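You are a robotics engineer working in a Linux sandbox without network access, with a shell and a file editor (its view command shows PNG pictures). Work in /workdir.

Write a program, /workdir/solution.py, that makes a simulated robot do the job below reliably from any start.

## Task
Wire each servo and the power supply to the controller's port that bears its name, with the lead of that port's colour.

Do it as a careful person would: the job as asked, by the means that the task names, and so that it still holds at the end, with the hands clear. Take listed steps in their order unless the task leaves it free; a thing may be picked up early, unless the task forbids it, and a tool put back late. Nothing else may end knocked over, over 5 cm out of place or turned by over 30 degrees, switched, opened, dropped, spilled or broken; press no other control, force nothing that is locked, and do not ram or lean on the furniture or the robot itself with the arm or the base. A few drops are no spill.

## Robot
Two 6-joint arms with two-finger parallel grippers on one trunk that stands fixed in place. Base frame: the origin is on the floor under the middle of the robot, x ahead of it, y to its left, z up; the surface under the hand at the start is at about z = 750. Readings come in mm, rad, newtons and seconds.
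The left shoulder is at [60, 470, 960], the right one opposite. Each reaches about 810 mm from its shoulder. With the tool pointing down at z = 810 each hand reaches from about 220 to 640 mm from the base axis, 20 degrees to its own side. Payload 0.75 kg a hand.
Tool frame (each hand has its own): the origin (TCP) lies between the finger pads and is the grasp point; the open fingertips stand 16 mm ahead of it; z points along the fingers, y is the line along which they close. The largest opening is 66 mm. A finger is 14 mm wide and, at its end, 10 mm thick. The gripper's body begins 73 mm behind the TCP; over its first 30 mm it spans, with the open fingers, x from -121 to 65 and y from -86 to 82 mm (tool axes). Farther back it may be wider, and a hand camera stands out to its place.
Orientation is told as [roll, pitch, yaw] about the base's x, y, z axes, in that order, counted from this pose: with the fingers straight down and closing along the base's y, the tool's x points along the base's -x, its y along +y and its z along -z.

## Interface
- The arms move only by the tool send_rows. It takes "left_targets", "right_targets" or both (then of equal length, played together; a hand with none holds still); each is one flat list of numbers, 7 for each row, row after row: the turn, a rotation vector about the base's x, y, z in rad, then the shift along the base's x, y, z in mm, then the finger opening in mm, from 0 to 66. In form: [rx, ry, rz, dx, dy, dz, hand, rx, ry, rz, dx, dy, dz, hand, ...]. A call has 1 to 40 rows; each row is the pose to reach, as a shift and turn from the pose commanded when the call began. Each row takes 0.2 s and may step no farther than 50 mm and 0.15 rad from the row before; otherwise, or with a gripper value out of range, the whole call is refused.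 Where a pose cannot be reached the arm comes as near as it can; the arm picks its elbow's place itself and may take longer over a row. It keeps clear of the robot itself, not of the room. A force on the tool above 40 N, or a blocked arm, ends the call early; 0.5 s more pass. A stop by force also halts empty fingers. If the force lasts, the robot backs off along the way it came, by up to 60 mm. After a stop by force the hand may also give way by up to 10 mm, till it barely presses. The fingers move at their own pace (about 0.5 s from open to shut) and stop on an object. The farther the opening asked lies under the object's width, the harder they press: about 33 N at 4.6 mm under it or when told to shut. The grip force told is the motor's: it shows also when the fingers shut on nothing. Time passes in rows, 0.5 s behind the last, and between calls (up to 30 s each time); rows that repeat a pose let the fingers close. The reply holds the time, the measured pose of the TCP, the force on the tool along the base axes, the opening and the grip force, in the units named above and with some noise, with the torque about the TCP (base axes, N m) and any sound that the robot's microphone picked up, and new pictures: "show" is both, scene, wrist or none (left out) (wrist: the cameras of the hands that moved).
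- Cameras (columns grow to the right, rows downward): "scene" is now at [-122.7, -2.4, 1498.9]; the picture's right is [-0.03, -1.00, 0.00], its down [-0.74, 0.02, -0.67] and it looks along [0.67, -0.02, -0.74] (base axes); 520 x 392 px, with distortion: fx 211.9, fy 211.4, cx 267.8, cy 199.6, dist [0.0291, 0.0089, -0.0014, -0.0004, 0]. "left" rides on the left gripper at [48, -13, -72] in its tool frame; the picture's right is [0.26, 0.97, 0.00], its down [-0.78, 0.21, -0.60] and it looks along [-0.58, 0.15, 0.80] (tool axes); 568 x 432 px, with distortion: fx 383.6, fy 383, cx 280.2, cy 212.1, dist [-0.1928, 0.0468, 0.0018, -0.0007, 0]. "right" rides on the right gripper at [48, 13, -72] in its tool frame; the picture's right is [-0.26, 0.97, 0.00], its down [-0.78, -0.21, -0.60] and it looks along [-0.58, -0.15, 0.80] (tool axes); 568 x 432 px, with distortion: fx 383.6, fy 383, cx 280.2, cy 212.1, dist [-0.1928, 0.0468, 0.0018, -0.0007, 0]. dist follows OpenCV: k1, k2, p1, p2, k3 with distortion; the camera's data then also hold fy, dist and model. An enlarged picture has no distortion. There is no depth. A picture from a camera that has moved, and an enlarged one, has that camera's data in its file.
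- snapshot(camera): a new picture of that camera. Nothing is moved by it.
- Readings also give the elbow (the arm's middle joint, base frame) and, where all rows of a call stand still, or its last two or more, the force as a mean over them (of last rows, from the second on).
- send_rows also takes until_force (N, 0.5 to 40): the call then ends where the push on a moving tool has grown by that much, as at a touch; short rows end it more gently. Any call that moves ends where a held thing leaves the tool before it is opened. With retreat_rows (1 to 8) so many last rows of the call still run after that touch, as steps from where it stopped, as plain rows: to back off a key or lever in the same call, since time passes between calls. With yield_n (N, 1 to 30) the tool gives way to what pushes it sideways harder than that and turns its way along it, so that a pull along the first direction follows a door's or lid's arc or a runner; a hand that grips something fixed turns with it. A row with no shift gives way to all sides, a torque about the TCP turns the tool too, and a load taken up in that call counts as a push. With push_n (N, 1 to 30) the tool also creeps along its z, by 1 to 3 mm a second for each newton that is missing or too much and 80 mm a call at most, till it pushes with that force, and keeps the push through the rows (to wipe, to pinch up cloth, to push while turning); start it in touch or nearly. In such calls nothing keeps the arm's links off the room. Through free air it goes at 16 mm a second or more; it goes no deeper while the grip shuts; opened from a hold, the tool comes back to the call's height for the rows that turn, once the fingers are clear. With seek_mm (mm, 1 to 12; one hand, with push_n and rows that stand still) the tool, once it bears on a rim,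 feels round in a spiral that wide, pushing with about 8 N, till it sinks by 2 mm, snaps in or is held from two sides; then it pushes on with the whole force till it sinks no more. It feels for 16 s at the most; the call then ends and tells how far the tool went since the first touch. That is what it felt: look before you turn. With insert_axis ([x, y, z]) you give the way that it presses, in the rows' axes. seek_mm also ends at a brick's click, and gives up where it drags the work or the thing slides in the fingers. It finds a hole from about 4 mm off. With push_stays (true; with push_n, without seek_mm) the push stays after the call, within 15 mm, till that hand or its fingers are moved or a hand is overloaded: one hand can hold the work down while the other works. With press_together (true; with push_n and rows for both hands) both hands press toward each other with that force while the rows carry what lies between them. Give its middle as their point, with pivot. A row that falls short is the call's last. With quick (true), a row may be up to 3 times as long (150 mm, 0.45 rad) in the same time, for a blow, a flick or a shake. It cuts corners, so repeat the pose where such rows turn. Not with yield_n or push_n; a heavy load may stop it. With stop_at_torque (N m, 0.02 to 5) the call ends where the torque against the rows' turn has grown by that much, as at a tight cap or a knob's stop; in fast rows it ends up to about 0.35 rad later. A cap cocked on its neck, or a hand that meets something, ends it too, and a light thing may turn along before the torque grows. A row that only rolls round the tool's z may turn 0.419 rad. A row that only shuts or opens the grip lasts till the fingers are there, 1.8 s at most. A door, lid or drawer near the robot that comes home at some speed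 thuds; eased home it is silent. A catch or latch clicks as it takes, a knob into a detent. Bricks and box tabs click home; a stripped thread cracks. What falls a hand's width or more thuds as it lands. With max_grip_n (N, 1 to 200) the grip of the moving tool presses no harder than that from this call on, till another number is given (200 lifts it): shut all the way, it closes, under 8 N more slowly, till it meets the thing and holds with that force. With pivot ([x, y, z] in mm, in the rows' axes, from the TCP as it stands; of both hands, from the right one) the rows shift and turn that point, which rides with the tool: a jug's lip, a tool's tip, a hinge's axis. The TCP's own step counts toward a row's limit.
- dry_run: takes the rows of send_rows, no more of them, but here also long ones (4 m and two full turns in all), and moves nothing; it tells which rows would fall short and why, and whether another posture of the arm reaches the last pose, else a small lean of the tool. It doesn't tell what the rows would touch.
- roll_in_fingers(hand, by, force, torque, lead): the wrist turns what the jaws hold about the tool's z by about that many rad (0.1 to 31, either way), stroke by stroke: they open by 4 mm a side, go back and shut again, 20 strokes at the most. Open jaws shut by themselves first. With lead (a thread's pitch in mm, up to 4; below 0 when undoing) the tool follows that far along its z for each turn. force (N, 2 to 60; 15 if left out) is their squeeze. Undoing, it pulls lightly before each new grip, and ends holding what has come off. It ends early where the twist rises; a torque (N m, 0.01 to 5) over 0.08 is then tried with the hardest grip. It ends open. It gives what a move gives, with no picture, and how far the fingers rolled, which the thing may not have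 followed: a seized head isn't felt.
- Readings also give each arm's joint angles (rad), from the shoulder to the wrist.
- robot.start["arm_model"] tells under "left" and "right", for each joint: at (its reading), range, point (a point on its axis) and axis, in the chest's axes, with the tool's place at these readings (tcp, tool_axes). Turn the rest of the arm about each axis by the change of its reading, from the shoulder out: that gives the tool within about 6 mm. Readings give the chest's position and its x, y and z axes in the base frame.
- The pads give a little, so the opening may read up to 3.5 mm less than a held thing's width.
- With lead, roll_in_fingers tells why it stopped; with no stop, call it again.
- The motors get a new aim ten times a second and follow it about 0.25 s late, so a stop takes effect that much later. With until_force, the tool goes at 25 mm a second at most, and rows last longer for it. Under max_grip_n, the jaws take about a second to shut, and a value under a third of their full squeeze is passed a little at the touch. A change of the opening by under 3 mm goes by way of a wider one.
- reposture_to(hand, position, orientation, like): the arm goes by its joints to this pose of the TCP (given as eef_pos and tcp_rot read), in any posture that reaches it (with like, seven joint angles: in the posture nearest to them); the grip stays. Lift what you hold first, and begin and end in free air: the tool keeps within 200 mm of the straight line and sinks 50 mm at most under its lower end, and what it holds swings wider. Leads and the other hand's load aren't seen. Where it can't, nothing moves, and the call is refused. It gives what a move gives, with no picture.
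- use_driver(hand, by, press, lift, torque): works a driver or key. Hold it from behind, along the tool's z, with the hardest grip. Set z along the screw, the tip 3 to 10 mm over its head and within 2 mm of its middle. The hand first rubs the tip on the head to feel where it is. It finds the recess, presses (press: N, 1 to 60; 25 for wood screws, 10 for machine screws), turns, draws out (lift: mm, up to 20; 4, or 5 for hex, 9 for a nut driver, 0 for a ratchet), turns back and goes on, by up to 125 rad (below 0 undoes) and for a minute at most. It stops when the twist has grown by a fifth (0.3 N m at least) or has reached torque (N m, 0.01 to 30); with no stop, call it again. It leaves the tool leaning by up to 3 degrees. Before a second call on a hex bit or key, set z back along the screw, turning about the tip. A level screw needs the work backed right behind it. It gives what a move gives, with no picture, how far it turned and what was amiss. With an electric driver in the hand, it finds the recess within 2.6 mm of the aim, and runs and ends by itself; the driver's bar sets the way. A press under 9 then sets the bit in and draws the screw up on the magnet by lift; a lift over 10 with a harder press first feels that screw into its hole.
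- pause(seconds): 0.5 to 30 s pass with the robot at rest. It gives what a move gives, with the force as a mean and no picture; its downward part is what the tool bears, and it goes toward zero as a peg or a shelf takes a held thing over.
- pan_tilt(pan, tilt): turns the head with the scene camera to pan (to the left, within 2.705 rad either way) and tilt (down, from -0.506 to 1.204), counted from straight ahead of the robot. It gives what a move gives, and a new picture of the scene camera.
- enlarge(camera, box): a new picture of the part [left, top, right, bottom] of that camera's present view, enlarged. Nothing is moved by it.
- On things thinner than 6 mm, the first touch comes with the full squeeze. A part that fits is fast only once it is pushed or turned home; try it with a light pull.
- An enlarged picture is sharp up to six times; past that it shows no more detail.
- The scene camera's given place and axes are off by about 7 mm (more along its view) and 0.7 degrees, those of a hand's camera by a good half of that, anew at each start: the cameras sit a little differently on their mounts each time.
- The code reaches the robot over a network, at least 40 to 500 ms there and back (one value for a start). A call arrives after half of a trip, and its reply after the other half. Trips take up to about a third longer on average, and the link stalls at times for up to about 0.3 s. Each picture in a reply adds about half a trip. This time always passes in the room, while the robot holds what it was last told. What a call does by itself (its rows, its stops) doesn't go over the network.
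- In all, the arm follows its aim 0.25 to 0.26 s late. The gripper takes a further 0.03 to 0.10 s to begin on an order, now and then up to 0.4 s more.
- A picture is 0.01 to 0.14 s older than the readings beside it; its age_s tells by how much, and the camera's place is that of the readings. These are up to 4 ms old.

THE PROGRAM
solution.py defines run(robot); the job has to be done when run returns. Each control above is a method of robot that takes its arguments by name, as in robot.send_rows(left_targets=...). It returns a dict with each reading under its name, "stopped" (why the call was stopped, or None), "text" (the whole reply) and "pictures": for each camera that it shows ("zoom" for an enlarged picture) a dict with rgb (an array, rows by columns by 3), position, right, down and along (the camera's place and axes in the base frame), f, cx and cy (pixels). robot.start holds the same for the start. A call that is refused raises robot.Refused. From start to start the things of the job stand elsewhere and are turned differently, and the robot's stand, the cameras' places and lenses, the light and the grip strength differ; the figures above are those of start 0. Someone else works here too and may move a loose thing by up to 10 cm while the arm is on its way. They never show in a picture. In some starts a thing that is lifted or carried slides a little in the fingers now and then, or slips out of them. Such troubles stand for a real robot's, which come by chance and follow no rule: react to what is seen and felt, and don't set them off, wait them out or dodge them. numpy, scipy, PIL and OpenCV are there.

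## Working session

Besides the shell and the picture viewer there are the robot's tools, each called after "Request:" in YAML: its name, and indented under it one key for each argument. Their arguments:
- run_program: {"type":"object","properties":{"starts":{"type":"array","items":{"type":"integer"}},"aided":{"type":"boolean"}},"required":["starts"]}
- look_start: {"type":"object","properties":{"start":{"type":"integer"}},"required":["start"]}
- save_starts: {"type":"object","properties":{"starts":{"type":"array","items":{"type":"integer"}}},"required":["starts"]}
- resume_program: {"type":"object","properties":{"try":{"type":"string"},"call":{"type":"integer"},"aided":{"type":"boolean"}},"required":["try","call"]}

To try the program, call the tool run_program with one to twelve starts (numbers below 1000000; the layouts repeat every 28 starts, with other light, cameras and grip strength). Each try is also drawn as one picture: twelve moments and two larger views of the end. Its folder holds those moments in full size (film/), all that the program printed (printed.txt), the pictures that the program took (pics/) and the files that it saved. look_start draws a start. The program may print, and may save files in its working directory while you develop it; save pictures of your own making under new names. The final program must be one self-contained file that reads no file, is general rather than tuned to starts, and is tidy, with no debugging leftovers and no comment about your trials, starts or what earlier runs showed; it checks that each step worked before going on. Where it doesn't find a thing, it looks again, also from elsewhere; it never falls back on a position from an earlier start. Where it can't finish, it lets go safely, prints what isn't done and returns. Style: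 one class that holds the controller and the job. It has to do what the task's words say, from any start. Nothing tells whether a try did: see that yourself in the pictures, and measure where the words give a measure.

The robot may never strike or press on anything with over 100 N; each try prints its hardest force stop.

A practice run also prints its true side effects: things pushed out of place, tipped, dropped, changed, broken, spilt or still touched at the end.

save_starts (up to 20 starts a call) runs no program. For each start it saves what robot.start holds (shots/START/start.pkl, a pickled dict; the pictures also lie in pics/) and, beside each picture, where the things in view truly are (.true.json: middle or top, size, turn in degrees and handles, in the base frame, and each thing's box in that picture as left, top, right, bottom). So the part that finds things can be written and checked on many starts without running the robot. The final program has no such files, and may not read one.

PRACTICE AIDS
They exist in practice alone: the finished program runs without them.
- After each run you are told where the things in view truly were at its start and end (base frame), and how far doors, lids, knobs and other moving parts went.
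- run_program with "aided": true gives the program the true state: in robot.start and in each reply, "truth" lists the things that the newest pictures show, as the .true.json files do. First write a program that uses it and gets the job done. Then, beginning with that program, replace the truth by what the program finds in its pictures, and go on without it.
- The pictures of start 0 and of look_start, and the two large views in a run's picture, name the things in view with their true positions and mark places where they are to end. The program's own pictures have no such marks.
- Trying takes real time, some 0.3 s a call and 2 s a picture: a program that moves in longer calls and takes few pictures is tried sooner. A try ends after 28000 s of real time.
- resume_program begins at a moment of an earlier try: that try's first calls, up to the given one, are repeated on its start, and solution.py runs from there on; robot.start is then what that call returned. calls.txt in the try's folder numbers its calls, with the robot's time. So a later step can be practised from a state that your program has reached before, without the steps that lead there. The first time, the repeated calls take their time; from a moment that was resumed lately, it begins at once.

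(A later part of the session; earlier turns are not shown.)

```bash
cd /workdir; cat dev/p4_job.py
```

```text
from p3_arm import *  # dev
from devlog import log, show, show_cloud, Recorder, notes, K, angles  # dev


PARK_ONLY = True  # dev
class Trouble(Exception):
    """A step did not work."""


class Wiring:
    """Controls the robot and does the job."""

    def __init__(self, robot):
        self.robot, self.reply = robot, robot.start
        self.scene, self.rail, self.head = make_view(robot.start["pictures"]["scene"]), np.eye(4), np.eye(4)
        self.sockets, self.loose, self.order, self.tried, self.crossings = [], [], [], [], set()
        self.shadows, self.leads, self.berths, self.arms = {}, {}, {}, {}
        for hand, side in HANDS.items():
            camera = inverse(self.reading(hand)) @ make_view(robot.start["pictures"][hand]).pose
            shoulder = np.add(robot.start["arm_model"][hand]["point"][1], robot.start["chest position"])
            self.arms[hand] = Record(shoulder=shoulder, mount=pose(camera[:3, :3], CAMERA_MOUNT * (1, side, 1)),
                                     lessons=[], opening=66.0, held=None)

    # Where the hands are.

    def reading(self, hand):
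        rotation = Rotation.from_euler("xyz", self.reply[hand + "_tcp_rot"]).as_matrix() @ TOOL_DOWN
        return inverse(self.rail) @ pose(rotation, self.reply[hand + "_eef_pos"])

    def width(self, hand):
        return self.reply[hand + "_grip_width"]

    def force(self, hand):
        return self.reply[hand + "_wrist_force"] @ self.rail[:3, :3]

    def shoulder(self, hand):
        return carry(inverse(self.rail), self.arms[hand].shoulder)

    def error(self, hand, reading):
        return expected_error(posture_of(self.shoulder(hand), reading), self.arms[hand].lessons)

    def tool(self, hand):
        """The tool's true pose, as far as it is known."""
        return nudged(self.reading(hand), self.error(hand, self.reading(hand))[0])

    def way_to(self, hand, target):
        """The twist of the readings that brings the tool to a true pose."""
        reading = target
        for _ in range(2):
            reading = nudged(target, -self.error(hand, reading)[0])
        return twist_between(self.reading(hand), reading)

    def as_read(self, hand, tool):
        """Roughly what a hand reads at a true pose."""
        lessons = self.arms[hand].lessons
        return nudged(tool, -lessons[0].error) if lessons else tool

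    def strain(self, hand, *tools):
        return max(strain(self.shoulder(hand), self.as_read(hand, tool)) for tool in tools)

    # Moving.

    def rows(self, hand, twists):
        rows = np.array(twists) @ np.kron(np.eye(2), self.rail[:3, :3].T)
        return {hand + "_targets": np.c_[rows, np.full(len(rows), self.arms[hand].opening)].ravel().tolist()}

    def can_pass(self, hand, tools):
        """Whether the robot's own check lets a hand pass through these poses; it is asked when the other hand rests."""
        if any(self.reading(other)[2, 3] < SAFE_Z + 60 for other in HANDS if other != hand):
            return True
        tool = self.tool(hand)
        tools = [pose(turn(np.arctan2(-tool[0, 1], tool[1, 1]) * Z) @ TOOL_DOWN, (*tool[:2, 3], max(tool[2, 3], SAFE_Z)))] + tools
        text = self.robot.dry_run(**self.rows(hand, [self.way_to(hand, tool) for tool in tools]))["text"]
        if "fall short" in text: log("   dry:", text[:200])  # dev
        return "fall short: row" not in text or "fall short: row 1 (" in text

    def send(self, hand, twists, **options):
        arm = self.arms[hand]
        self.reply = self.robot.send_rows(**self.rows(hand, twists), **options)
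        if notes(self.reply): log("   NOTE:", notes(self.reply)[:220], self.reply[hand + "_wrist_force"])  # dev
        if arm.held and self.width(hand) < 9:
            arm.held = None
            raise Trouble("a plug slipped out of the fingers")

    def shift(self, hand, twist):
        distance = np.linalg.norm(twist[3:])
        count = int(max(np.linalg.norm(twist[:3]) / 0.082, distance / 27, 2 * distance ** (1 / 3))) + 1
        self.send(hand, easing(count) * twist)

    def go(self, hand, target, within=8.0):
        """Go straight to a pose, then make up for what the soft joints fall short, without pressing on anything."""
        self.shift(hand, self.way_to(hand, target))
        made_up = np.zeros(6)
        for attempt in range(6):
            miss, force = self.way_to(hand, target), self.force(hand)
            if force[2] > TOUCH_FORCE and -6 < miss[5] < 0:
                miss[5] = max(0, force[2] - TOUCH_FORCE - 3) / 2
            made_up += miss
            if (np.abs(miss / spread(within + 1, within)).max() < 1 or np.abs(made_up / spread(12, 32 + within)).max() > 1
                    or force @ miss[3:] < -2 * TOUCH_FORCE * np.linalg.norm(miss[3:])):
                break
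            self.shift(hand, miss)
        miss = self.way_to(hand, target)
        log("   go", hand, target[:3, 3], "n", attempt, "miss", miss * K, "F", self.reply[hand + "_wrist_force"])  # dev
        if np.abs(miss / spread(within + 4, within + 5)).max() > 1:
            raise Trouble("the hand did not get where it was sent")

    def follow(self, hand, path):
        """Pass through poses without stopping at each."""
        while path:
            path = path_through([self.tool(hand)] + path)
            self.send(hand, [self.way_to(hand, tool) for tool in path[:MOST_ROWS]])
            if PARK_ONLY and self.tool(hand)[2, 3] > 300: show("air", make_view(self.robot.enlarge(camera="scene", box=[0, 60, 400, 360])["pictures"]["zoom"]))  # dev
            if self.reply["stopped"]:
                raise Trouble("the hand was stopped on its way")
            path = path[MOST_ROWS:]

    def run_up(self, hand, target, way, within):
        """Reach a pose by the same run-up again and again, so that the joints' friction is the same each time."""
        back = np.r_[0, 0, 0, -way]
        for gain in (1, 1, 0.7, 0.5, 0.5, 0.5, 0.5, 0.5):
            miss = gain * self.way_to(hand, target)
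            self.send(hand, np.r_[easing(4) * (miss + back), miss + (1 - easing(10)) * back])
            miss = self.way_to(hand, target)
            miss[3:] -= 0.5 * (miss[3:] @ unit(way)) * unit(way)
            if (np.abs(miss / spread(within + 0.5, within)).max() < 1 or np.abs(miss / spread(12, 20)).max() > 1
                    or self.force(hand) @ unit(way) < -2 * TOUCH_FORCE):
                break
        log("   run_up", hand, target[:3, 3], "gain", gain, "miss", self.way_to(hand, target) * K, "F", self.reply[hand + "_wrist_force"])  # dev
        if np.abs(miss / spread(within + 3, within + 3)).max() > 1:
            raise Trouble("the hand did not get where it was sent")

    def grip(self, hand, opening):
        self.arms[hand].opening = opening
        self.send(hand, np.zeros((3, 6)))

    def rise(self, hand):
        if self.tool(hand)[2, 3] < SAFE_Z - 15:
            self.shift(hand, np.r_[0, 0, 0, -10, 0, SAFE_Z - self.tool(hand)[2, 3]])

    def rest(self, hand):
        """Take a hand out of the head's sight, and turn its wrist back if that has flipped over."""
        self.rise(hand)
        self.shift(hand, twist_between(self.reading(hand), inverse(self.rail) @ pose(TOOL_DOWN, RESTS[hand])))
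        if self.reply[hand + "_joint angles"][5] < 0:
            log("TROUBLE wrist flipped", self.reply[hand + "_joint angles"])  # dev
            self.reply = self.robot.reposture_to(hand=hand, position=list(RESTS[hand]), orientation=[0, 0, 0],
                                                 like=self.robot.start[hand + "_joint angles"])

    # Looking with the head.

    def zoom(self, low, high):
        """An enlarged view from the head of a box in the rail's frame."""
        to_rail = inverse(self.rail) @ self.head
        pixels = project(seen_from(self.scene, to_rail @ self.scene.pose), box_corners(low, high))
        size = np.array(self.scene.rgb.shape[1::-1])
        half = size * min(0.5, (np.ptp(pixels, axis=0) / size).max() / 2)
        middle = np.clip((pixels.min(0) + pixels.max(0)) / 2, half, size - half)
        box = np.r_[middle - half, middle + half].round().astype(int).tolist()
        view = make_view(self.robot.enlarge(camera="scene", box=box)["pictures"]["zoom"])
        return seen_from(view, to_rail @ view.pose)

    def find_rail(self):
        """Find the rail, the ports, and the device that bears each port's name."""
        for side in (0, 1, -1):
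            self.reply = self.robot.pan_tilt(pan=0.35 * side, tilt=0.92)
            self.scene, self.rail = make_view(self.reply["pictures"]["scene"]), np.eye(4)
            rail, ports = find_controller([self.zoom((350, 200 * side - 300, TABLE_Z), (650, 200 * side + 300, TABLE_Z + TOP_Z))])
            if rail is None:
                continue
            self.rail = rail
            views = [self.zoom((-20, y - 150, 0), (40, y + 150, TOP_Z)) for y in (0, -260, 260)]
            found = fit(views[:1], rail_outline(ports), np.eye(4), spread((0.7, 0.7, 3), 8), 3.5)
            devices = find_devices([seen_from(view, inverse(found.pose) @ view.pose) for view in views], ports)
            log("rail", rail[:3, 3], found.pose[:3, 3], found.count, found.share, [(d.colour, round(float(d.y), 1), d.pale) for d in devices])  # dev
            if found.share > 0.6 and devices:
                seen = rail @ fit(views, rail_outline(ports + devices), found.pose, spread(0.5, 3), 1.5).pose
                self.rail = pose(turn(heading(seen) * Z), (*seen[:2, 3], TABLE_Z))
                self.head, self.sockets = self.rail @ inverse(seen), ports + devices
                return
        raise Trouble("the controller and the named devices were not found")

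    def survey(self):
        """See which sockets are taken, where the loose plugs are and how the leads lie."""
        views = [self.zoom((-250, y - 170, 0), (15, y + 170, 55)) for y in range(-250, 900, 270)]
        for socket in self.sockets:
            socket.short = shortfall(best_view(views, socket_pose(socket)[:3, 3]), socket)
            socket.taken = socket.short is not None
        self.list_loose(views)
        if len(self.loose) < sum(not socket.taken for socket in self.sockets):
            views += [self.zoom((-330, y - 190, 0), (70, y + 190, 0)) for y in (-400, 0, 440)]
            self.list_loose(views)
        self.eye, self.shadows, self.crossings = views[0].pose[:3, 3], find_leads(views), find_crossings(views)
        log("  crossings", self.crossings)  # dev
        self.raise_leads()
        self.list_hidden()
        show("survey", Record(rgb=mosaic(views, grid(TABLE_XS[:40:-1], TABLE_YS[:80:-1], origin=3 * Z))))  # dev

    def list_loose(self, views):
        self.loose = []
        for plug in find_plugs(views, HUES, TABLE_XS, TABLE_YS):
            mates = self.plugs_of(plug.colour)
            if len(mates) < len(self.sockets_of(plug.colour, taken=False)) and self.is_loose(plug, mates):
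                found = track_plug(plug.view, plug.colour, plug.pose, spread((3, 3, 6), (3, 3, 1)), (0, 90))
                if found.share > (0.9 if on_its_side(found.pose) else 0.6):
                    plug.pose = found.pose
                self.loose.append(Record(colour=plug.colour, pose=plug.pose, seen=True))
                log("  plug", plug.colour, plug.pose[:3, 3], angles(plug.pose), round(plug.score, 2), round(found.share, 2))  # dev

    def is_loose(self, plug, mates):
        """Whether a patch of colour is a loose plug, and not a port's label, a plug in a socket or its own mate."""
        eye, place = plug.view.pose[:3, 3], plug.pose[:3, 3]
        x, y, _ = eye + (place - eye) * (SOCKET_Z - eye[2]) / (place[2] - eye[2])
        seated = [np.hypot(x - SEATED_X, y - socket.y) for socket in self.sockets_of(plug.colour, taken=True)]
        others = seated + [np.linalg.norm(mate.pose[:3, 3] - place) for mate in mates]
        return (plug.score > 2.0 and all(22 < distance < CABLE_LENGTH + 90 for distance in others)
                and not (place[0] > 25 and abs(y) < 2.2 * PORT_PITCH))

    def list_hidden(self):
        """Take a plug that is not seen to be where its cable goes out of sight."""
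        for colour in HUES:
            ends = [plug.pose for plug in self.plugs_of(colour)]
            ends += [socket_pose(socket) for socket in self.sockets_of(colour, taken=True)]
            if len(ends) == 1 and (pieces := cable_pieces(ends[0], self.leads[colour], int(CABLE_LENGTH / 10))):
                place = pieces[-1] @ pose(turn(np.pi * Z), (-BODY[0] - SLEEVE, 0, 0))
                self.loose.append(Record(colour=colour, pose=place, seen=False))
                log("  plug hidden", colour, place[:3, 3], angles(place), len(pieces))  # dev

    def raise_leads(self, second=None):
        self.leads = {colour: raise_lead(self.eye, flat, colour, self.sockets, second) for colour, flat in self.shadows.items()}

    def plugs_of(self, colour):
        """The loose plugs of a lead, from right to left."""
        return sorted((plug for plug in self.loose if plug.colour == colour), key=lambda plug: plug.pose[1, 3])

    def sockets_of(self, colour, taken):
        """The taken or the free sockets of a lead, from right to left."""
        return sorted((socket for socket in self.sockets if socket.colour == colour and socket.taken == taken),
                      key=lambda socket: socket.y)

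    # Looking with the hands.

    def look(self, hand):
        self.reply = self.robot.pause(seconds=0.5)
        view = make_view(self.robot.snapshot(camera=hand)["pictures"][hand])
        view.tool, view.opening = self.tool(hand), self.width(hand)
        view.pose = view.tool @ self.arms[hand].mount
        view.fingers = [carry(view.tool, solid) for solid in finger_solids(view.opening + 1, 0.8)]
        return view

    def learn(self, hand, view, sockets, solids=()):
        """Measure the hand's true pose against the labels and sockets in a view."""
        reading, tcp = self.reading(hand), view.tool[:3, 3]
        sigma = np.clip(1.3 * self.error(hand, reading)[1], spread(0.5, 1.5), spread(3, (12, 12, 6)))
        outline_of = rail_outline(sockets, [*view.fingers, *solids], tcp)
        found = track(view, outline_of, pose(None, tcp), sigma, 2.5, tries=3)
        true = inverse(found.pose @ pose(None, -tcp)) @ view.tool
        good = found.count > 15 and found.share > 0.6 and np.abs(twist_between(view.tool, true) / sigma).max() < 4
        log("  learn", hand, found.count, round(found.share, 2), twist_between(view.tool, true) * K, "sd", sigma * K, good)  # dev
        show("learn", view, carry(found.pose, outline_of(view, found.pose)[:, :3]))  # dev
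        if good:
            noise = 4 * np.linalg.inv(found.information + np.diag(spread(20, 50) ** -2.0)) + np.diag(spread(0.1, 0.25) ** 2)
            self.arms[hand].lessons.append(Record(**vars(posture_of(self.shoulder(hand), reading)),
                                                  error=twist_between(reading, true), noise=noise))
        return good
< truncated lines 266-520 >
... / spread(4, 6)).max() > 1]
                continue
            step = steps.pop()
            tool = tool_for(step.place, step.grip)
            effort = self.strain(step.hand, tool, drawn_back(tool, HOVER))
            room = clearance(tool, step.grip.opening, boxes) if effort < 1 else 0
            if room > 3 and (overhang := self.overhang(tool, step.grip.opening)) < 15:
                step.cost += effort + max(0, 8 - room) / 6 + max(0, overhang + 10) / 8 + crowding(tool, step.grip, points)
                step.cost += sum(1.0 + 2.0 * (old.grip is step.grip) for old in self.tried
                                 if old.action == step.action and np.linalg.norm(old.place[:3, 3] - step.place[:3, 3]) < 15)
                checked.append(step)
        return None

    def overhang(self, tool, opening):
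        """How far the low parts of the hand reach toward the robot's own base."""
        points = carry(self.rail @ tool, hand_points(round(opening)))
        return BASE_FRONT - points[points[:, 2] < BASE_TOP, 0].min(initial=1000)

    def insertions(self, socket, sockets):
        """The hands and grips with which a plug can be put into a socket, each with its cost."""
        boxes, costs = obstacles(sockets), {}
        for hand, grip in product(HANDS, grips(PLUG_PITCHES)):
            key = hand, grip.settled.tobytes()
            if key not in costs:
                home = socket_pose(socket) @ grip.settled
                effort, room = self.strain(hand, home), clearance(home, 28, boxes)
                costs[key] = effort + max(0, 6 - room) / 6 if effort < 1 and room > 3 else None
            if costs[key] is not None:
                yield hand, grip, costs[key] + grip.cost

    def remoteness(self, held, lie, spots, insertions):
        """How far a plug that lies at each spot is from its berth, or from the reach of a hand that can connect it."""
        if held.berth is not None:
            return np.abs(spots - held.berth[:3, 3]) @ (1 / 4, 1 / 40, 0) + 10 * abs(heading(lie) - heading(held.berth))
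        costs = [cost + 2 * np.maximum(0, stretch(self.shoulder(hand) - spots, self.as_read(hand, upright(lie) @ grip.pose)))
                 for hand, grip, cost in insertions if grip.cost < 0.8]
        return np.min(costs or 0, axis=0) + max(0, abs(heading(lie)) - 1)

    def tension(self, held, lie, spots):
        """The risk, for a plug that lies at each spot, that its cable bulges over the table's edge or is drawn taut."""
        mate = next(socket for socket in self.sockets if socket.colour == held.colour and socket is not held.socket)
        bulge = 80 * max(0, np.pi / 2 - np.sign(held.socket.y - mate.y) * heading(lie))
        if not mate.taken:
            return brink(spots[:, 0] - bulge)
        chords = np.linalg.norm(spots - (-60, mate.y, 0), axis=1) - 0.8 * CABLE_LENGTH
        return brink(spots[:, 0] - bulge + 0.35 * np.minimum(0, chords)) + np.maximum(0, chords) / 10

    def resting_place(self, hand, plug):
        """Where and how to lay a held plug down: in its berth if it has one, else where it can be connected from."""
        held = self.arms[hand].held
        points = self.in_the_way(Record(colour=held.colour, pose=held.origin), own_cable=False)
        spots = grid(np.arange(-175.0, -50, 10), np.arange(TABLE_RIGHT + 60, BERTH_Y + 1, 15)).reshape(-1, 3)
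        exposed = exposure(spots, points)
        costs = exposed + np.linalg.norm(spots - plug[:3, 3], axis=1) / 200
        grip, roll = Record(pose=inverse(held.pose), floor=0.5, opening=18), roll_in_fingers(held.pose)
        leans = [0.0] if held.socket.round else [flat - roll for flat in (-np.pi, 0, np.pi) if abs(flat - roll) < 1.9]
        turns = sum(old.plug.colour == held.colour for old in self.tried)
        steps, insertions, nearest = [], list(self.insertions(held.socket, self.sockets)), KDTree(spots)
        for lean, bearing in product(leans, np.radians(np.arange(-105, 106, 15))):
            lie = rolled(pose(turn(bearing * Z), (BODY[1] + 0.5) * Z), roll + np.clip(lean, -MOST_LEAN, MOST_LEAN))
            swing = abs(bearing - heading(plug))
            extra = swing / 2 + swing ** 2 / 2 + 1.5 * (len(leans) > 1 and (lean > 0) == turns % 2)
            extra += exposed[nearest.query(spots - 45 * lie[:3, 0])[1]] / 2 + self.tension(held, lie, spots)
            steps += [Record(action=None, hand=hand, grip=grip, place=shifted(lie, spot), cost=cost)
                      for spot, cost in zip(spots, costs + extra + self.remoteness(held, lie, spots, insertions))]
        return self.cheapest(steps, points, self.sockets)

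    def drag_for(self, plug, cost):
        """The best piece of a plug's cable to pinch, and the way to draw it."""
        points, steps = self.in_the_way(plug, own_cable=False), []
        pieces = cable_pieces(plug.pose, self.leads[plug.colour], 20)
        for k, piece in enumerate(piece for piece in pieces if piece[0, 3] > TABLE_FRONT and piece[1, 3] > TABLE_RIGHT):
            ways, costs = pulls(plug.pose, piece, points)
            for socket in self.sockets_of(plug.colour, taken=True):
                costs += np.maximum(0, np.linalg.norm(piece[:3, 3] + ways - (-60, socket.y, 0), axis=1) + 10 * k - 0.8 * CABLE_LENGTH) / 10
            steps += [Record(action=self.drag_cable, hand=hand, grip=grip, place=piece, ways=ways, costs=costs,
                             cost=cost + grip.cost + abs(k - 1) / 8 + costs.min()) for hand, grip in product(HANDS, pinches())]
        step = self.cheapest(steps, points, self.sockets)
        end = step and self.cheapest([Record(action=None, hand=step.hand, grip=step.grip, place=shifted(step.place, way + 9 * Z),
                                             cost=cost, way=way) for way, cost in zip(step.ways, step.costs)], points, self.sockets)
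        if end:
            step.way, step.cost = end.way, step.cost + (end.cost - step.costs.min()) / 2
            return step
        return None

    def unfitness(self, plug, hand, grip):
        """How badly a hand and a grip serve to take a plug to its berth, or else toward its socket."""
        goal = socket_pose(plug.socket) if plug.berth is None else plug.berth
        swing = abs(heading(upright(plug.pose, 0) @ grip.pose @ inverse(grip.settled)) - heading(goal))
        effort = self.strain(hand, goal @ grip.settled)
        return min(1, effort / 2) + 3 * (effort > 1) * (0.55 - grip.settled[0, 2]) + 3 * (swing > 2.4)

    def step_for(self, plug):
        """Connect a plug that has no berth if it can be gripped well; else move it, or else drag it by its cable."""
        sockets = [Record(**{**vars(other), "taken": other.taken and other is not plug.socket}) for other in self.sockets]
        tilt = np.linalg.norm(twist_between(upright(plug.pose, 0), upright(plug.pose))[:3])
        places = [(upright(plug.pose, share), 5 * tilt * (1 - share)) for share in ((1, 0.5, 0) if tilt else (0,))]
        points, steps = self.in_the_way(plug), []
        if plug.berth is None and plug.seen and (plug.socket.round or not on_its_side(plug.pose)):
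            action = self.reseat if plug.socket.taken else self.connect
            steps.append(self.cheapest([Record(action=action, hand=hand, grip=grip, place=place, cost=cost + extra)
                                        for hand, grip, cost in self.insertions(plug.socket, sockets) for place, extra in places],
                                       points, sockets))
        detour = 3 + sum(old.plug.socket is plug.socket and old.plug.berth is None and old.action != self.connect for old in self.tried)
        if not plug.socket.taken and all(not step or step.cost > detour for step in steps):
            moves = [(hand, grip, detour + grip.cost + self.unfitness(plug, hand, grip)) for hand, grip in product(HANDS, grips(MOVE_PITCHES))]
            move = plug.seen and self.cheapest([Record(action=self.move_plug, hand=hand, grip=grip, place=place, cost=cost + extra)
                                                for (hand, grip, cost), (place, extra) in product(moves, places)], points, sockets)
            if move:
                steps.append(move)
                detour += min(2, self.unfitness(plug, move.hand, move.grip))
            if all(not step or step.cost > detour + 1.8 for step in steps):
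                steps.append(self.drag_for(plug, detour + 0.8))
        best = min(filter(None, steps), key=lambda step: step.cost, default=None)
        if best:
            best.plug, best.failed = plug, False
            log("   option", best.action.__name__, plug.colour, plug.pose[:2, 3], best.hand, best.grip.par, best.cost)  # dev
        return best

    def make_plan(self):
        """Wire the leads from right to left, but begin with one that lies low; the others first wait on the left."""
        starts = {socket.colour: socket.y for socket in sorted(self.sockets, key=lambda socket: -socket.y)}
        self.order = sorted(starts, key=starts.get)
        self.order[:2] = sorted(self.order[:2], key=lambda colour: sum(upper == colour for upper, _ in self.crossings))
        self.berths = {colour: pose(turn(np.pi / 2 * Z), (lane, BERTH_Y, BODY[2])) for colour, lane in zip(self.order[1:], LANES)}
        log("PLAN", self.order)  # dev

    def must_give_way(self, colour, sockets):
        """Whether a lead that has to wait lies in the way of one that goes into these sockets."""
        plugs = self.plugs_of(colour)
        if colour not in self.berths or len(plugs) < 2 or sum(old.plug.berth is self.berths[colour] for old in self.tried) >= 5:
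            return False
        return plugs[0].pose[1, 3] < (self.berths[colour][1, 3] - LEAD_LENGTH - 100 if len(sockets) == 2 else sockets[0].y + 80)

    def agenda(self):
        """Groups of plugs to see to, the most urgent first: those that have come loose, then for lead after lead
        the left plugs of the later leads in its way, the upper ones first, then its right plug and its left plug."""
        yield [Record(colour=socket.colour, pose=socket_pose(socket, socket.short), seen=True, socket=socket, berth=None)
               for socket in self.sockets if socket.taken and socket.short > (2.5 if self.loose else 1.0)
               and sum(old.action == self.reseat and old.plug.socket is socket for old in self.tried) < 3]
        order = sorted(filter(self.plugs_of, self.order), key=lambda colour: sum(old.failed and old.plug.colour == colour for old in self.tried) // 6)
        for rank, colour in enumerate(order):
            sockets = self.sockets_of(colour, taken=False)
            later = [other for other in order[rank + 1:] if self.must_give_way(other, sockets)]
            for covered in (False, True):
                yield [Record(**vars(self.plugs_of(other)[1]), socket=self.sockets_of(other, taken=False)[1], berth=self.berths[other])
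                       for other in later if covered == any((upper, other) in self.crossings for upper in later)]
            for plug, socket in zip(self.plugs_of(colour), sockets):
                yield [Record(**vars(plug), socket=socket, berth=None)]

    def next_step(self):
        for plugs in self.agenda():
            if step := min(filter(None, map(self.step_for, plugs)), key=lambda step: step.cost, default=None):
                return step
        return None

    # The job.

    def take_step(self, step):
        """Look at the place of a step from close by, plan it again with what is seen there, and do it."""
        self.tried.append(step)
        self.hover(step)
        for _ in range(3):
            view = self.look(step.hand)
            self.raise_leads(view)
            show_cloud("cloud", view, self.leads)  # dev
            if not self.see_plug(view, step.plug) and step.action != self.drag_cable:
                raise Trouble(f"the {step.plug.colour} plug is not where it was")
            self.tried.pop()
            better = self.step_for(step.plug)
            self.tried.append(better or step)
            if not better:
                raise Trouble(f"the {step.plug.colour} plug cannot be reached")
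            change = twist_between(*(tool_for(either.place, either.grip) for either in (step, better)))
            if better.hand != step.hand:
                self.rest(step.hand)
            settled, step = better.hand == step.hand and np.abs(change / spread(20, 20)).max() < 1, better
            self.hover(step)
            if settled:
                break
        log("DO", step.action.__name__, step.hand, step.plug.colour, step.place[:3, 3], "->", step.plug.socket.y, step.grip.par, step.cost, getattr(step, "way", ""))  # dev
        step.action(step)

    def recover(self, hand):
        """Put down what a hand holds, and get it clear."""
        try:
            if self.force(hand)[2] > 2 * TOUCH_FORCE:
                self.shift(hand, np.r_[0, 0, 0, 0, 0, 15])
            if self.arms[hand].held and not self.arms[hand].held.socket.taken:
                tool = self.tool(hand)
                self.go(hand, shifted(tool, (min(0, -60 - tool[0, 3]), 0, 0)), 12)
                self.lay_down(hand)
                return
        except (Trouble, self.robot.Refused) as trouble:
            log("TROUBLE in recover", trouble)  # dev
            print(trouble)
        self.let_go(hand)

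    def work(self):
        for hand in HANDS:
            self.rest(hand)
        self.find_rail()
        for hand in HANDS:
            self.calibrate(hand)
            self.rest(hand)
        self.survey()
        self.make_plan()
        while len(self.tried) < MOST_STEPS and (step := self.next_step()):
            if PARK_ONLY and step.plug.berth is None: break  # dev
            log("STEP", step.action.__name__, step.hand, step.plug.colour, step.place[:3, 3], "->", step.plug.socket.y, step.grip.par, step.cost, getattr(step, "way", ""), "t", self.reply["clock"])  # dev
            try:
                self.take_step(step)
            except (Trouble, self.robot.Refused) as trouble:
                log("TROUBLE", trouble)  # dev
                print(f"{trouble}; looking again")
                self.tried[-1].failed = True
                self.recover(self.tried[-1].hand)
            self.rest(self.tried[-1].hand)
            self.survey()

    def run(self):
        try:
            self.work()
        except (Trouble, self.robot.Refused) as trouble:
            print(trouble)
            for hand in HANDS:
                self.rest(hand)
        undone = [f"the {socket.colour} lead at its {'port' if socket.port else 'device'}"
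                  for socket in self.sockets if not socket.taken or socket.short > 2.5]
        print("Not done: " + (", ".join(undone) or "all of the wiring") if undone or not self.sockets else "All leads are plugged in.")
        print("steps", len(self.tried), "failed", sum(s.failed for s in self.tried), "short:", [s.short and round(float(s.short), 1) for s in self.sockets])  # dev


def run(robot):
    robot = Recorder(robot)  # dev
    Wiring(robot).run()
```

```bash
cd /workdir; sed -n 264,522p dev/p4_job.py
```

```text
                                                  error=twist_between(reading, true), noise=noise))
        return good

    def calibrate(self, hand):
        """Find where the hand's camera sits from the fingers' outline, and the arm's error from the rail."""
        arm, side = self.arms[hand], HANDS[hand]
        stands = [pose(TOOL_DOWN, (-105, side * y, SAFE_Z - 20)) for y in np.arange(100, 440, 20)]
        for stand in [stand for stand in stands if self.strain(hand, stand) < 0.3][::3]:
            self.go(hand, stand)
            views = []
            for opening in (36, 66):
                self.grip(hand, opening)
                views.append(seen_from(self.look(hand), arm.mount))
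            guess = search(views[0], finger_outline(views[0].opening), np.eye(4), spread(0.3, 4), 2.0)
            found = fit(views, lambda view, _: finger_outline(view.opening), np.eye(4), spread(0.3, 4), 1.5, guess)
            log("fingers", hand, (inverse(found.pose) @ arm.mount)[:3, 3], found.count, found.share)  # dev
            show("fingers", views[0], carry(found.pose, finger_outline(views[0].opening)[:, :3]))  # dev
            if found.share > 0.6:
                arm.mount = inverse(found.pose) @ arm.mount
                if self.sight(hand, stand[1, 3] - side * 60, 0):
                    for y, yaw in ((130, -60), (240, 0), (200, 60)):
                        self.sight(hand, side * y, side * yaw)
                    return
        raise Trouble(f"the {hand} hand's camera could not be calibrated")

    def sight(self, hand, y, yaw):
        """Look at the rail from about this place and yaw, to learn the arm's error there."""
        stands = [(pose(turn(np.radians(yaw) * Z), (-70 - abs(yaw) / 3, y + offset, SAFE_Z - 28)) @ gripping(pitch), offset, pitch)
                  for offset, pitch in product(range(-160, 161, 20), (24, 17, 10))]
        stand = min(stands, key=lambda s: 5 * max(0.5, self.strain(hand, s[0])) + abs(s[1]) / 100 - s[2] / 15)[0]
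        self.go(hand, stand)
        return self.learn(hand, self.look(hand), self.sockets)

    def see_plug(self, view, plug):
        """Correct a plug's pose from a hand's view; false if no such plug is near its place."""
        xs, ys = (np.arange(middle - 45, middle + 45) for middle in plug.pose[:2, 3])
        best = Record(share=0.62)
        for guess in [plug.pose] + [other.pose for other in find_plugs([view], [plug.colour], xs, ys)[:1]]:
            found = track_plug(view, plug.colour, guess, spread(7, 4), ROLLS, view.fingers)
            log("  see", plug.colour, found.pose[:3, 3], angles(found.pose), found.count, round(found.share, 2))  # dev
            show("see", view, carry(found.pose, body_outline(plug.colour, view.fingers)(view, found.pose)[:, :3]))  # dev
            if found.share > best.share:
                best, plug.pose, plug.seen = found, found.pose, True
            if best.share > 0.8:
                break
        return best.share > 0.62

    def see_held(self, hand):
        """Measure how the plug sits in the fingers."""
        held, view = self.arms[hand].held, self.look(hand)
        own, fingers = seen_from(view, self.arms[hand].mount), finger_solids(view.opening + 1, 0.8)
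        for guess, sigma, rolls, share in ((squared(held.pose), spread((1.5, 3, 1.5), (1.5, 0.08, 1.5)), (0,), 0.8),
                                           (squared(held.pose), spread((2, 9, 2), (5, 0.08, 5)), (0, 90), 0.8),
                                           (held.pose, spread(8, (4, 0.4, 4)), ROLLS, 0.7)):
            found = track_plug(own, held.colour, guess, sigma, rolls, fingers)
            log("  held", found.pose[:3, 3], angles(TOOL_DOWN @ found.pose[:3, :3]), found.count, round(found.share, 2), "at", (view.tool @ found.pose)[:3, 3], "w", view.opening)  # dev
            show("held", own, carry(found.pose, body_outline(held.colour, fingers)(own, found.pose)[:, :3]))  # dev
            if found.share > share:
                held.pose = found.pose
                break
        return view

    # Handling a plug.

    def hover(self, step):
        """Bring the hand to where it can come straight down for a step."""
        hand, hover = step.hand, drawn_back(tool_for(step.place, step.grip), HOVER)
        if np.abs(twist_between(self.tool(hand), hover) / spread(12, 14)).max() > 1:
            self.rise(hand)
            self.arms[hand].opening = step.grip.opening
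            self.go(hand, shifted(hover, (SAFE_Z - hover[2, 3]) * Z), 20)
        self.arms[hand].opening = step.grip.opening
        self.go(hand, hover, 4)

    def pick(self, step):
        """Come down on a plug, looking at it on the way, and shut the fingers on it."""
        hand, plug, tool = step.hand, step.plug, tool_for(step.place, step.grip)
        self.run_up(hand, drawn_back(tool, 15), 22 * tool[:3, 2], 1.5)
        before = plug.pose
        if self.see_plug(self.look(hand), plug):
            correction = twist_between(upright(before, 0), upright(plug.pose, 0))
            if np.abs(correction / spread(15, 8)).max() > 1:
                raise Trouble(f"the {plug.colour} plug has moved")
            tool = tool_for(nudged(step.place, correction), step.grip)
        self.go(hand, tool, 1.0)
        seat = inverse(self.tool(hand)) @ plug.pose
        self.grip(hand, 0)
        log("  closed", self.width(hand), "before", seat[:3, 3], angles(TOOL_DOWN @ seat[:3, :3]))  # dev
        if not 9.5 < self.width(hand) < 17.5:
            raise Trouble(f"the fingers did not shut squarely on the {plug.colour} plug")
        self.arms[hand].held = Record(colour=plug.colour, pose=squared(seat), origin=plug.pose, socket=plug.socket, berth=plug.berth)

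    def lift(self, hand):
        """Lift the held plug backward, out from under any cable and away from the rail."""
        self.go(hand, drawn_back(self.tool(hand), 30))
        self.see_held(hand)

    def route(self, held, start, end):
        if held.berth is not None:
            return hoisting_route(start, end, roll_in_fingers(held.pose))
        if (end[1, 3] - start[1, 3]) * held.origin[1, 0] > 100:
            return towing_route(start, end, held.origin)
        return direct_route(start, end)

    def carry_over(self, hand, tool, height):
        """Take the held plug to a height over a pose of the tool, tilting the hand on the way as the arm needs it."""
        held, start = self.arms[hand].held, self.tool(hand)
        end = shifted(tool, (height - (tool @ held.pose)[2, 3]) * Z)
        places, options = self.route(held, start @ held.pose, end @ held.pose), []
        for rank, tilt in enumerate(np.radians((0, 11, 22, -11, 33))):
            stations = [place @ inverse(held.pose) @ pose(turn(tilt * Y)) for place in places]
            path = path_through([start] + (kept := [tool for tool in stations if self.strain(hand, tool) < 0.9]) + [end])
            efforts = np.maximum(0, np.array([self.strain(hand, passed) for passed in path]) - 0.5)
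            options.append(Record(path=path, cost=efforts @ efforts + 0.25 * (len(stations) - len(kept)) + 0.05 * rank))
            options[-1].kept = kept  # dev
        log("  route", [tuple(int(v) for v in t[:3, 3]) for t in min(options, key=lambda o: o.cost).kept[:3]], np.array([o.cost for o in options]))  # dev
        self.follow(hand, min(options, key=lambda option: option.cost).path)
        self.go(hand, end, 6)

    def holding_at(self, hand, socket, short):
        """The tool's pose that puts the held plug so far short of being home."""
        held = self.arms[hand].held.pose
        home = rolled(socket_pose(socket), fitting_roll(held, socket)) @ inverse(held)
        others = [Record(**{**vars(other), "taken": other.taken and other is not socket}) for other in self.sockets]
        if abs(home[2, 1]) > 0.35 or clearance(home, 16, obstacles(others)) < 0.5 or self.strain(hand, home) > 1.25:
            raise Trouble(f"the {socket.colour} plug sits badly in the fingers")
        return shifted(home, -short * X)

    def check_aim(self, hand, socket):
        """Measure both the plug in the fingers and the hand before the socket; false if the socket is not seen."""
        view = self.see_held(hand)
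        plug = carry(view.tool @ self.arms[hand].held.pose, box_corners(-BODY - 1, BODY + (NOSE + 1, 1, 1)))
        return self.learn(hand, view, [other for other in self.sockets if abs(other.y - socket.y) < 3.5 * PORT_PITCH], [plug])

    def insert(self, hand, socket):
        self.carry_over(hand, self.holding_at(hand, socket, 52), CARRY_Z)
        sighted = self.check_aim(hand, socket)
        for seek in (4, 4, 6):
            self.go(hand, self.holding_at(hand, socket, 34), 3)
            for short, within in ((22, 2.5), (15, 1.5)):
                self.run_up(hand, self.holding_at(hand, socket, short), 20 * X, within)
                sighted |= self.check_aim(hand, socket)
            if sighted:
                self.run_up(hand, shifted(self.holding_at(hand, socket, 11), (0, 0.4 * HANDS[hand], 0.5)), 22 * X, 0.7)
                if self.push_home(hand, 2, seek_mm=seek):
                    return
                self.shift(hand, np.r_[0, 0, 0, -26, 0, 0])
                self.see_held(hand)
        raise Trouble(f"the {socket.colour} plug did not go in")

    def push_home(self, hand, rows, **options):
        """Push the held plug in; it is home if it snapped or has gone all the way, and stays under a light pull."""
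        held = self.arms[hand].held
        self.send(hand, np.zeros((rows, 6)), push_n=15 if options else 10, insert_axis=self.rail[:3, 0].tolist(), **options)
        snapped = "snap" in self.reply["text"]
        log("  pushed", (self.tool(hand) @ held.pose)[:3, 3], self.force(hand))  # dev
        if not snapped:
            self.send(hand, np.zeros((5, 6)), yield_n=2)
            log("  relaxed", (self.tool(hand) @ held.pose)[:3, 3], self.force(hand))  # dev
        self.shift(hand, np.r_[0, 0, 0, -3, 0, 0])
        sounds = self.reply["text"]
        self.see_held(hand)
        short = SEATED_X - (self.tool(hand) @ held.pose)[0, 3]
        log("  pulled; short", short, self.reply[hand + "_wrist_force"])  # dev
        return "pop" not in sounds and (snapped or short < 1.5)

    def let_go(self, hand):
        """Open the fingers and draw them back, wider if they rub on what they held."""
        self.arms[hand].held = None
        start, opening = self.tool(hand), max(30, self.arms[hand].opening, self.width(hand) + 14 * (self.arms[hand].opening == 0))
        for wider in (0, 8):
            self.grip(hand, min(66, opening + wider))
            self.shift(hand, self.way_to(hand, drawn_back(start, 22)))
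            if np.linalg.norm(self.force(hand)) < 2 * TOUCH_FORCE:
                break
            self.shift(hand, self.way_to(hand, drawn_back(start, 4)))
        self.shift(hand, self.way_to(hand, drawn_back(start, 50)))

    def lay_down(self, hand):
        """Lay the held plug flat on an open part of the table; one that is on its side is turned over."""
        held = self.arms[hand].held
        spot = self.resting_place(hand, self.tool(hand) @ held.pose)
        if not spot:
            raise Trouble(f"there is no place to lay the {held.colour} plug")
        tool = tool_for(spot.place, spot.grip)
        log("  lay down at", spot.place[:3, 3], angles(spot.place), "tool", tool[:3, 3], spot.cost)  # dev
        self.carry_over(hand, tool, CARRY_Z if held.berth is None else 24)
        self.go(hand, shifted(tool, 15 * Z), 4)
        self.go(hand, tool, 2.0)
        if held.berth is not None:
            held.berth[1, 3] = spot.place[1, 3]
        if abs(tool[2, 1]) > 0.4:
            aside = -np.sign(tool[2, 1]) * unit(tool[:3, 1] * (1, 1, 0))
            show("tip", self.zoom(tool[:3, 3] - 60, tool[:3, 3] + 60)); show("tip", self.look(hand))  # dev
            self.arms[hand].opening, self.arms[hand].held = 22, None
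            self.shift(hand, np.r_[0, 0, 0, 24 * aside + 3 * Z])
            show("tip", self.zoom(tool[:3, 3] - 60, tool[:3, 3] + 60)); show("tip", self.look(hand))  # dev
        self.let_go(hand)

    # The steps of the job.

    def connect(self, step):
        self.pick(step)
        self.lift(step.hand)
        self.insert(step.hand, step.plug.socket)
        self.let_go(step.hand)

    def reseat(self, step):
        """Push home again a plug that has been drawn partly out."""
        self.pick(step)
        self.push_home(step.hand, 10)
        self.let_go(step.hand)

    def move_plug(self, step):
        self.pick(step)
        self.lift(step.hand)
        self.lay_down(step.hand)

    def drag_cable(self, step):
        """Draw a plug that cannot be gripped into the open by its cable."""
        hand, tool = step.hand, tool_for(step.place, step.grip)
        self.run_up(hand, drawn_back(tool, 14), 22 * tool[:3, 2], 1.5)
        self.go(hand, tool, 1.5)
        self.grip(hand, 0)
        if self.reply["stopped"]:
            self.grip(hand, 0)
        log("  pinched", self.width(hand))  # dev
        show("pinch", self.look(hand))  # dev
        if not 0.8 < self.width(hand) < 4.5:
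            raise Trouble(f"the fingers did not shut on the {step.plug.colour} cable alone")
        self.go(hand, drawn_back(tool, 10), 5)
        self.go(hand, shifted(tool, step.way + 9 * Z), 6)
        self.go(hand, shifted(tool, step.way + 3 * Z), 3)
        self.let_go(hand)

    # Planning.

    def in_the_way(self, plug, own_cable=True):
        """The points of the leads, less a plug itself and, if so asked, the low part of its own cable."""
        own = self.leads[plug.colour]
        own = own[(np.linalg.norm(own[:, :2] - plug.pose[:2, 3], axis=1) > (36 if own_cable else 190))
                  | (own[:, 2] > plug.pose[2, 3] + 22)]
        return np.vstack([own] + [self.leads[colour] for colour in HUES if colour != plug.colour])

    def cheapest(self, steps, points, sockets):
        """The step that costs least once reach, room, crowding and earlier failures are counted."""
        steps, checked, boxes, refusals = sorted(steps, key=lambda step: -step.cost), [], obstacles(sockets), 0
        while (steps or checked) and refusals < 12:
            checked.sort(key=lambda step: -step.cost)
            if checked and (not steps or checked[-1].cost <= steps[-1].cost):
                step = checked.pop()
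                tool = tool_for(step.place, step.grip)
                if self.can_pass(step.hand, [drawn_back(tool, 110), shifted(tool, (-3, 0, -3))]):
                    return step
                refusals += 1
                checked = [other for other in checked if other.hand != step.hand
                           or np.abs(twist_between(tool, tool_for(other.place, other.grip)) / spread(4, 6)).max() > 1]
                continue
            step = steps.pop()
```

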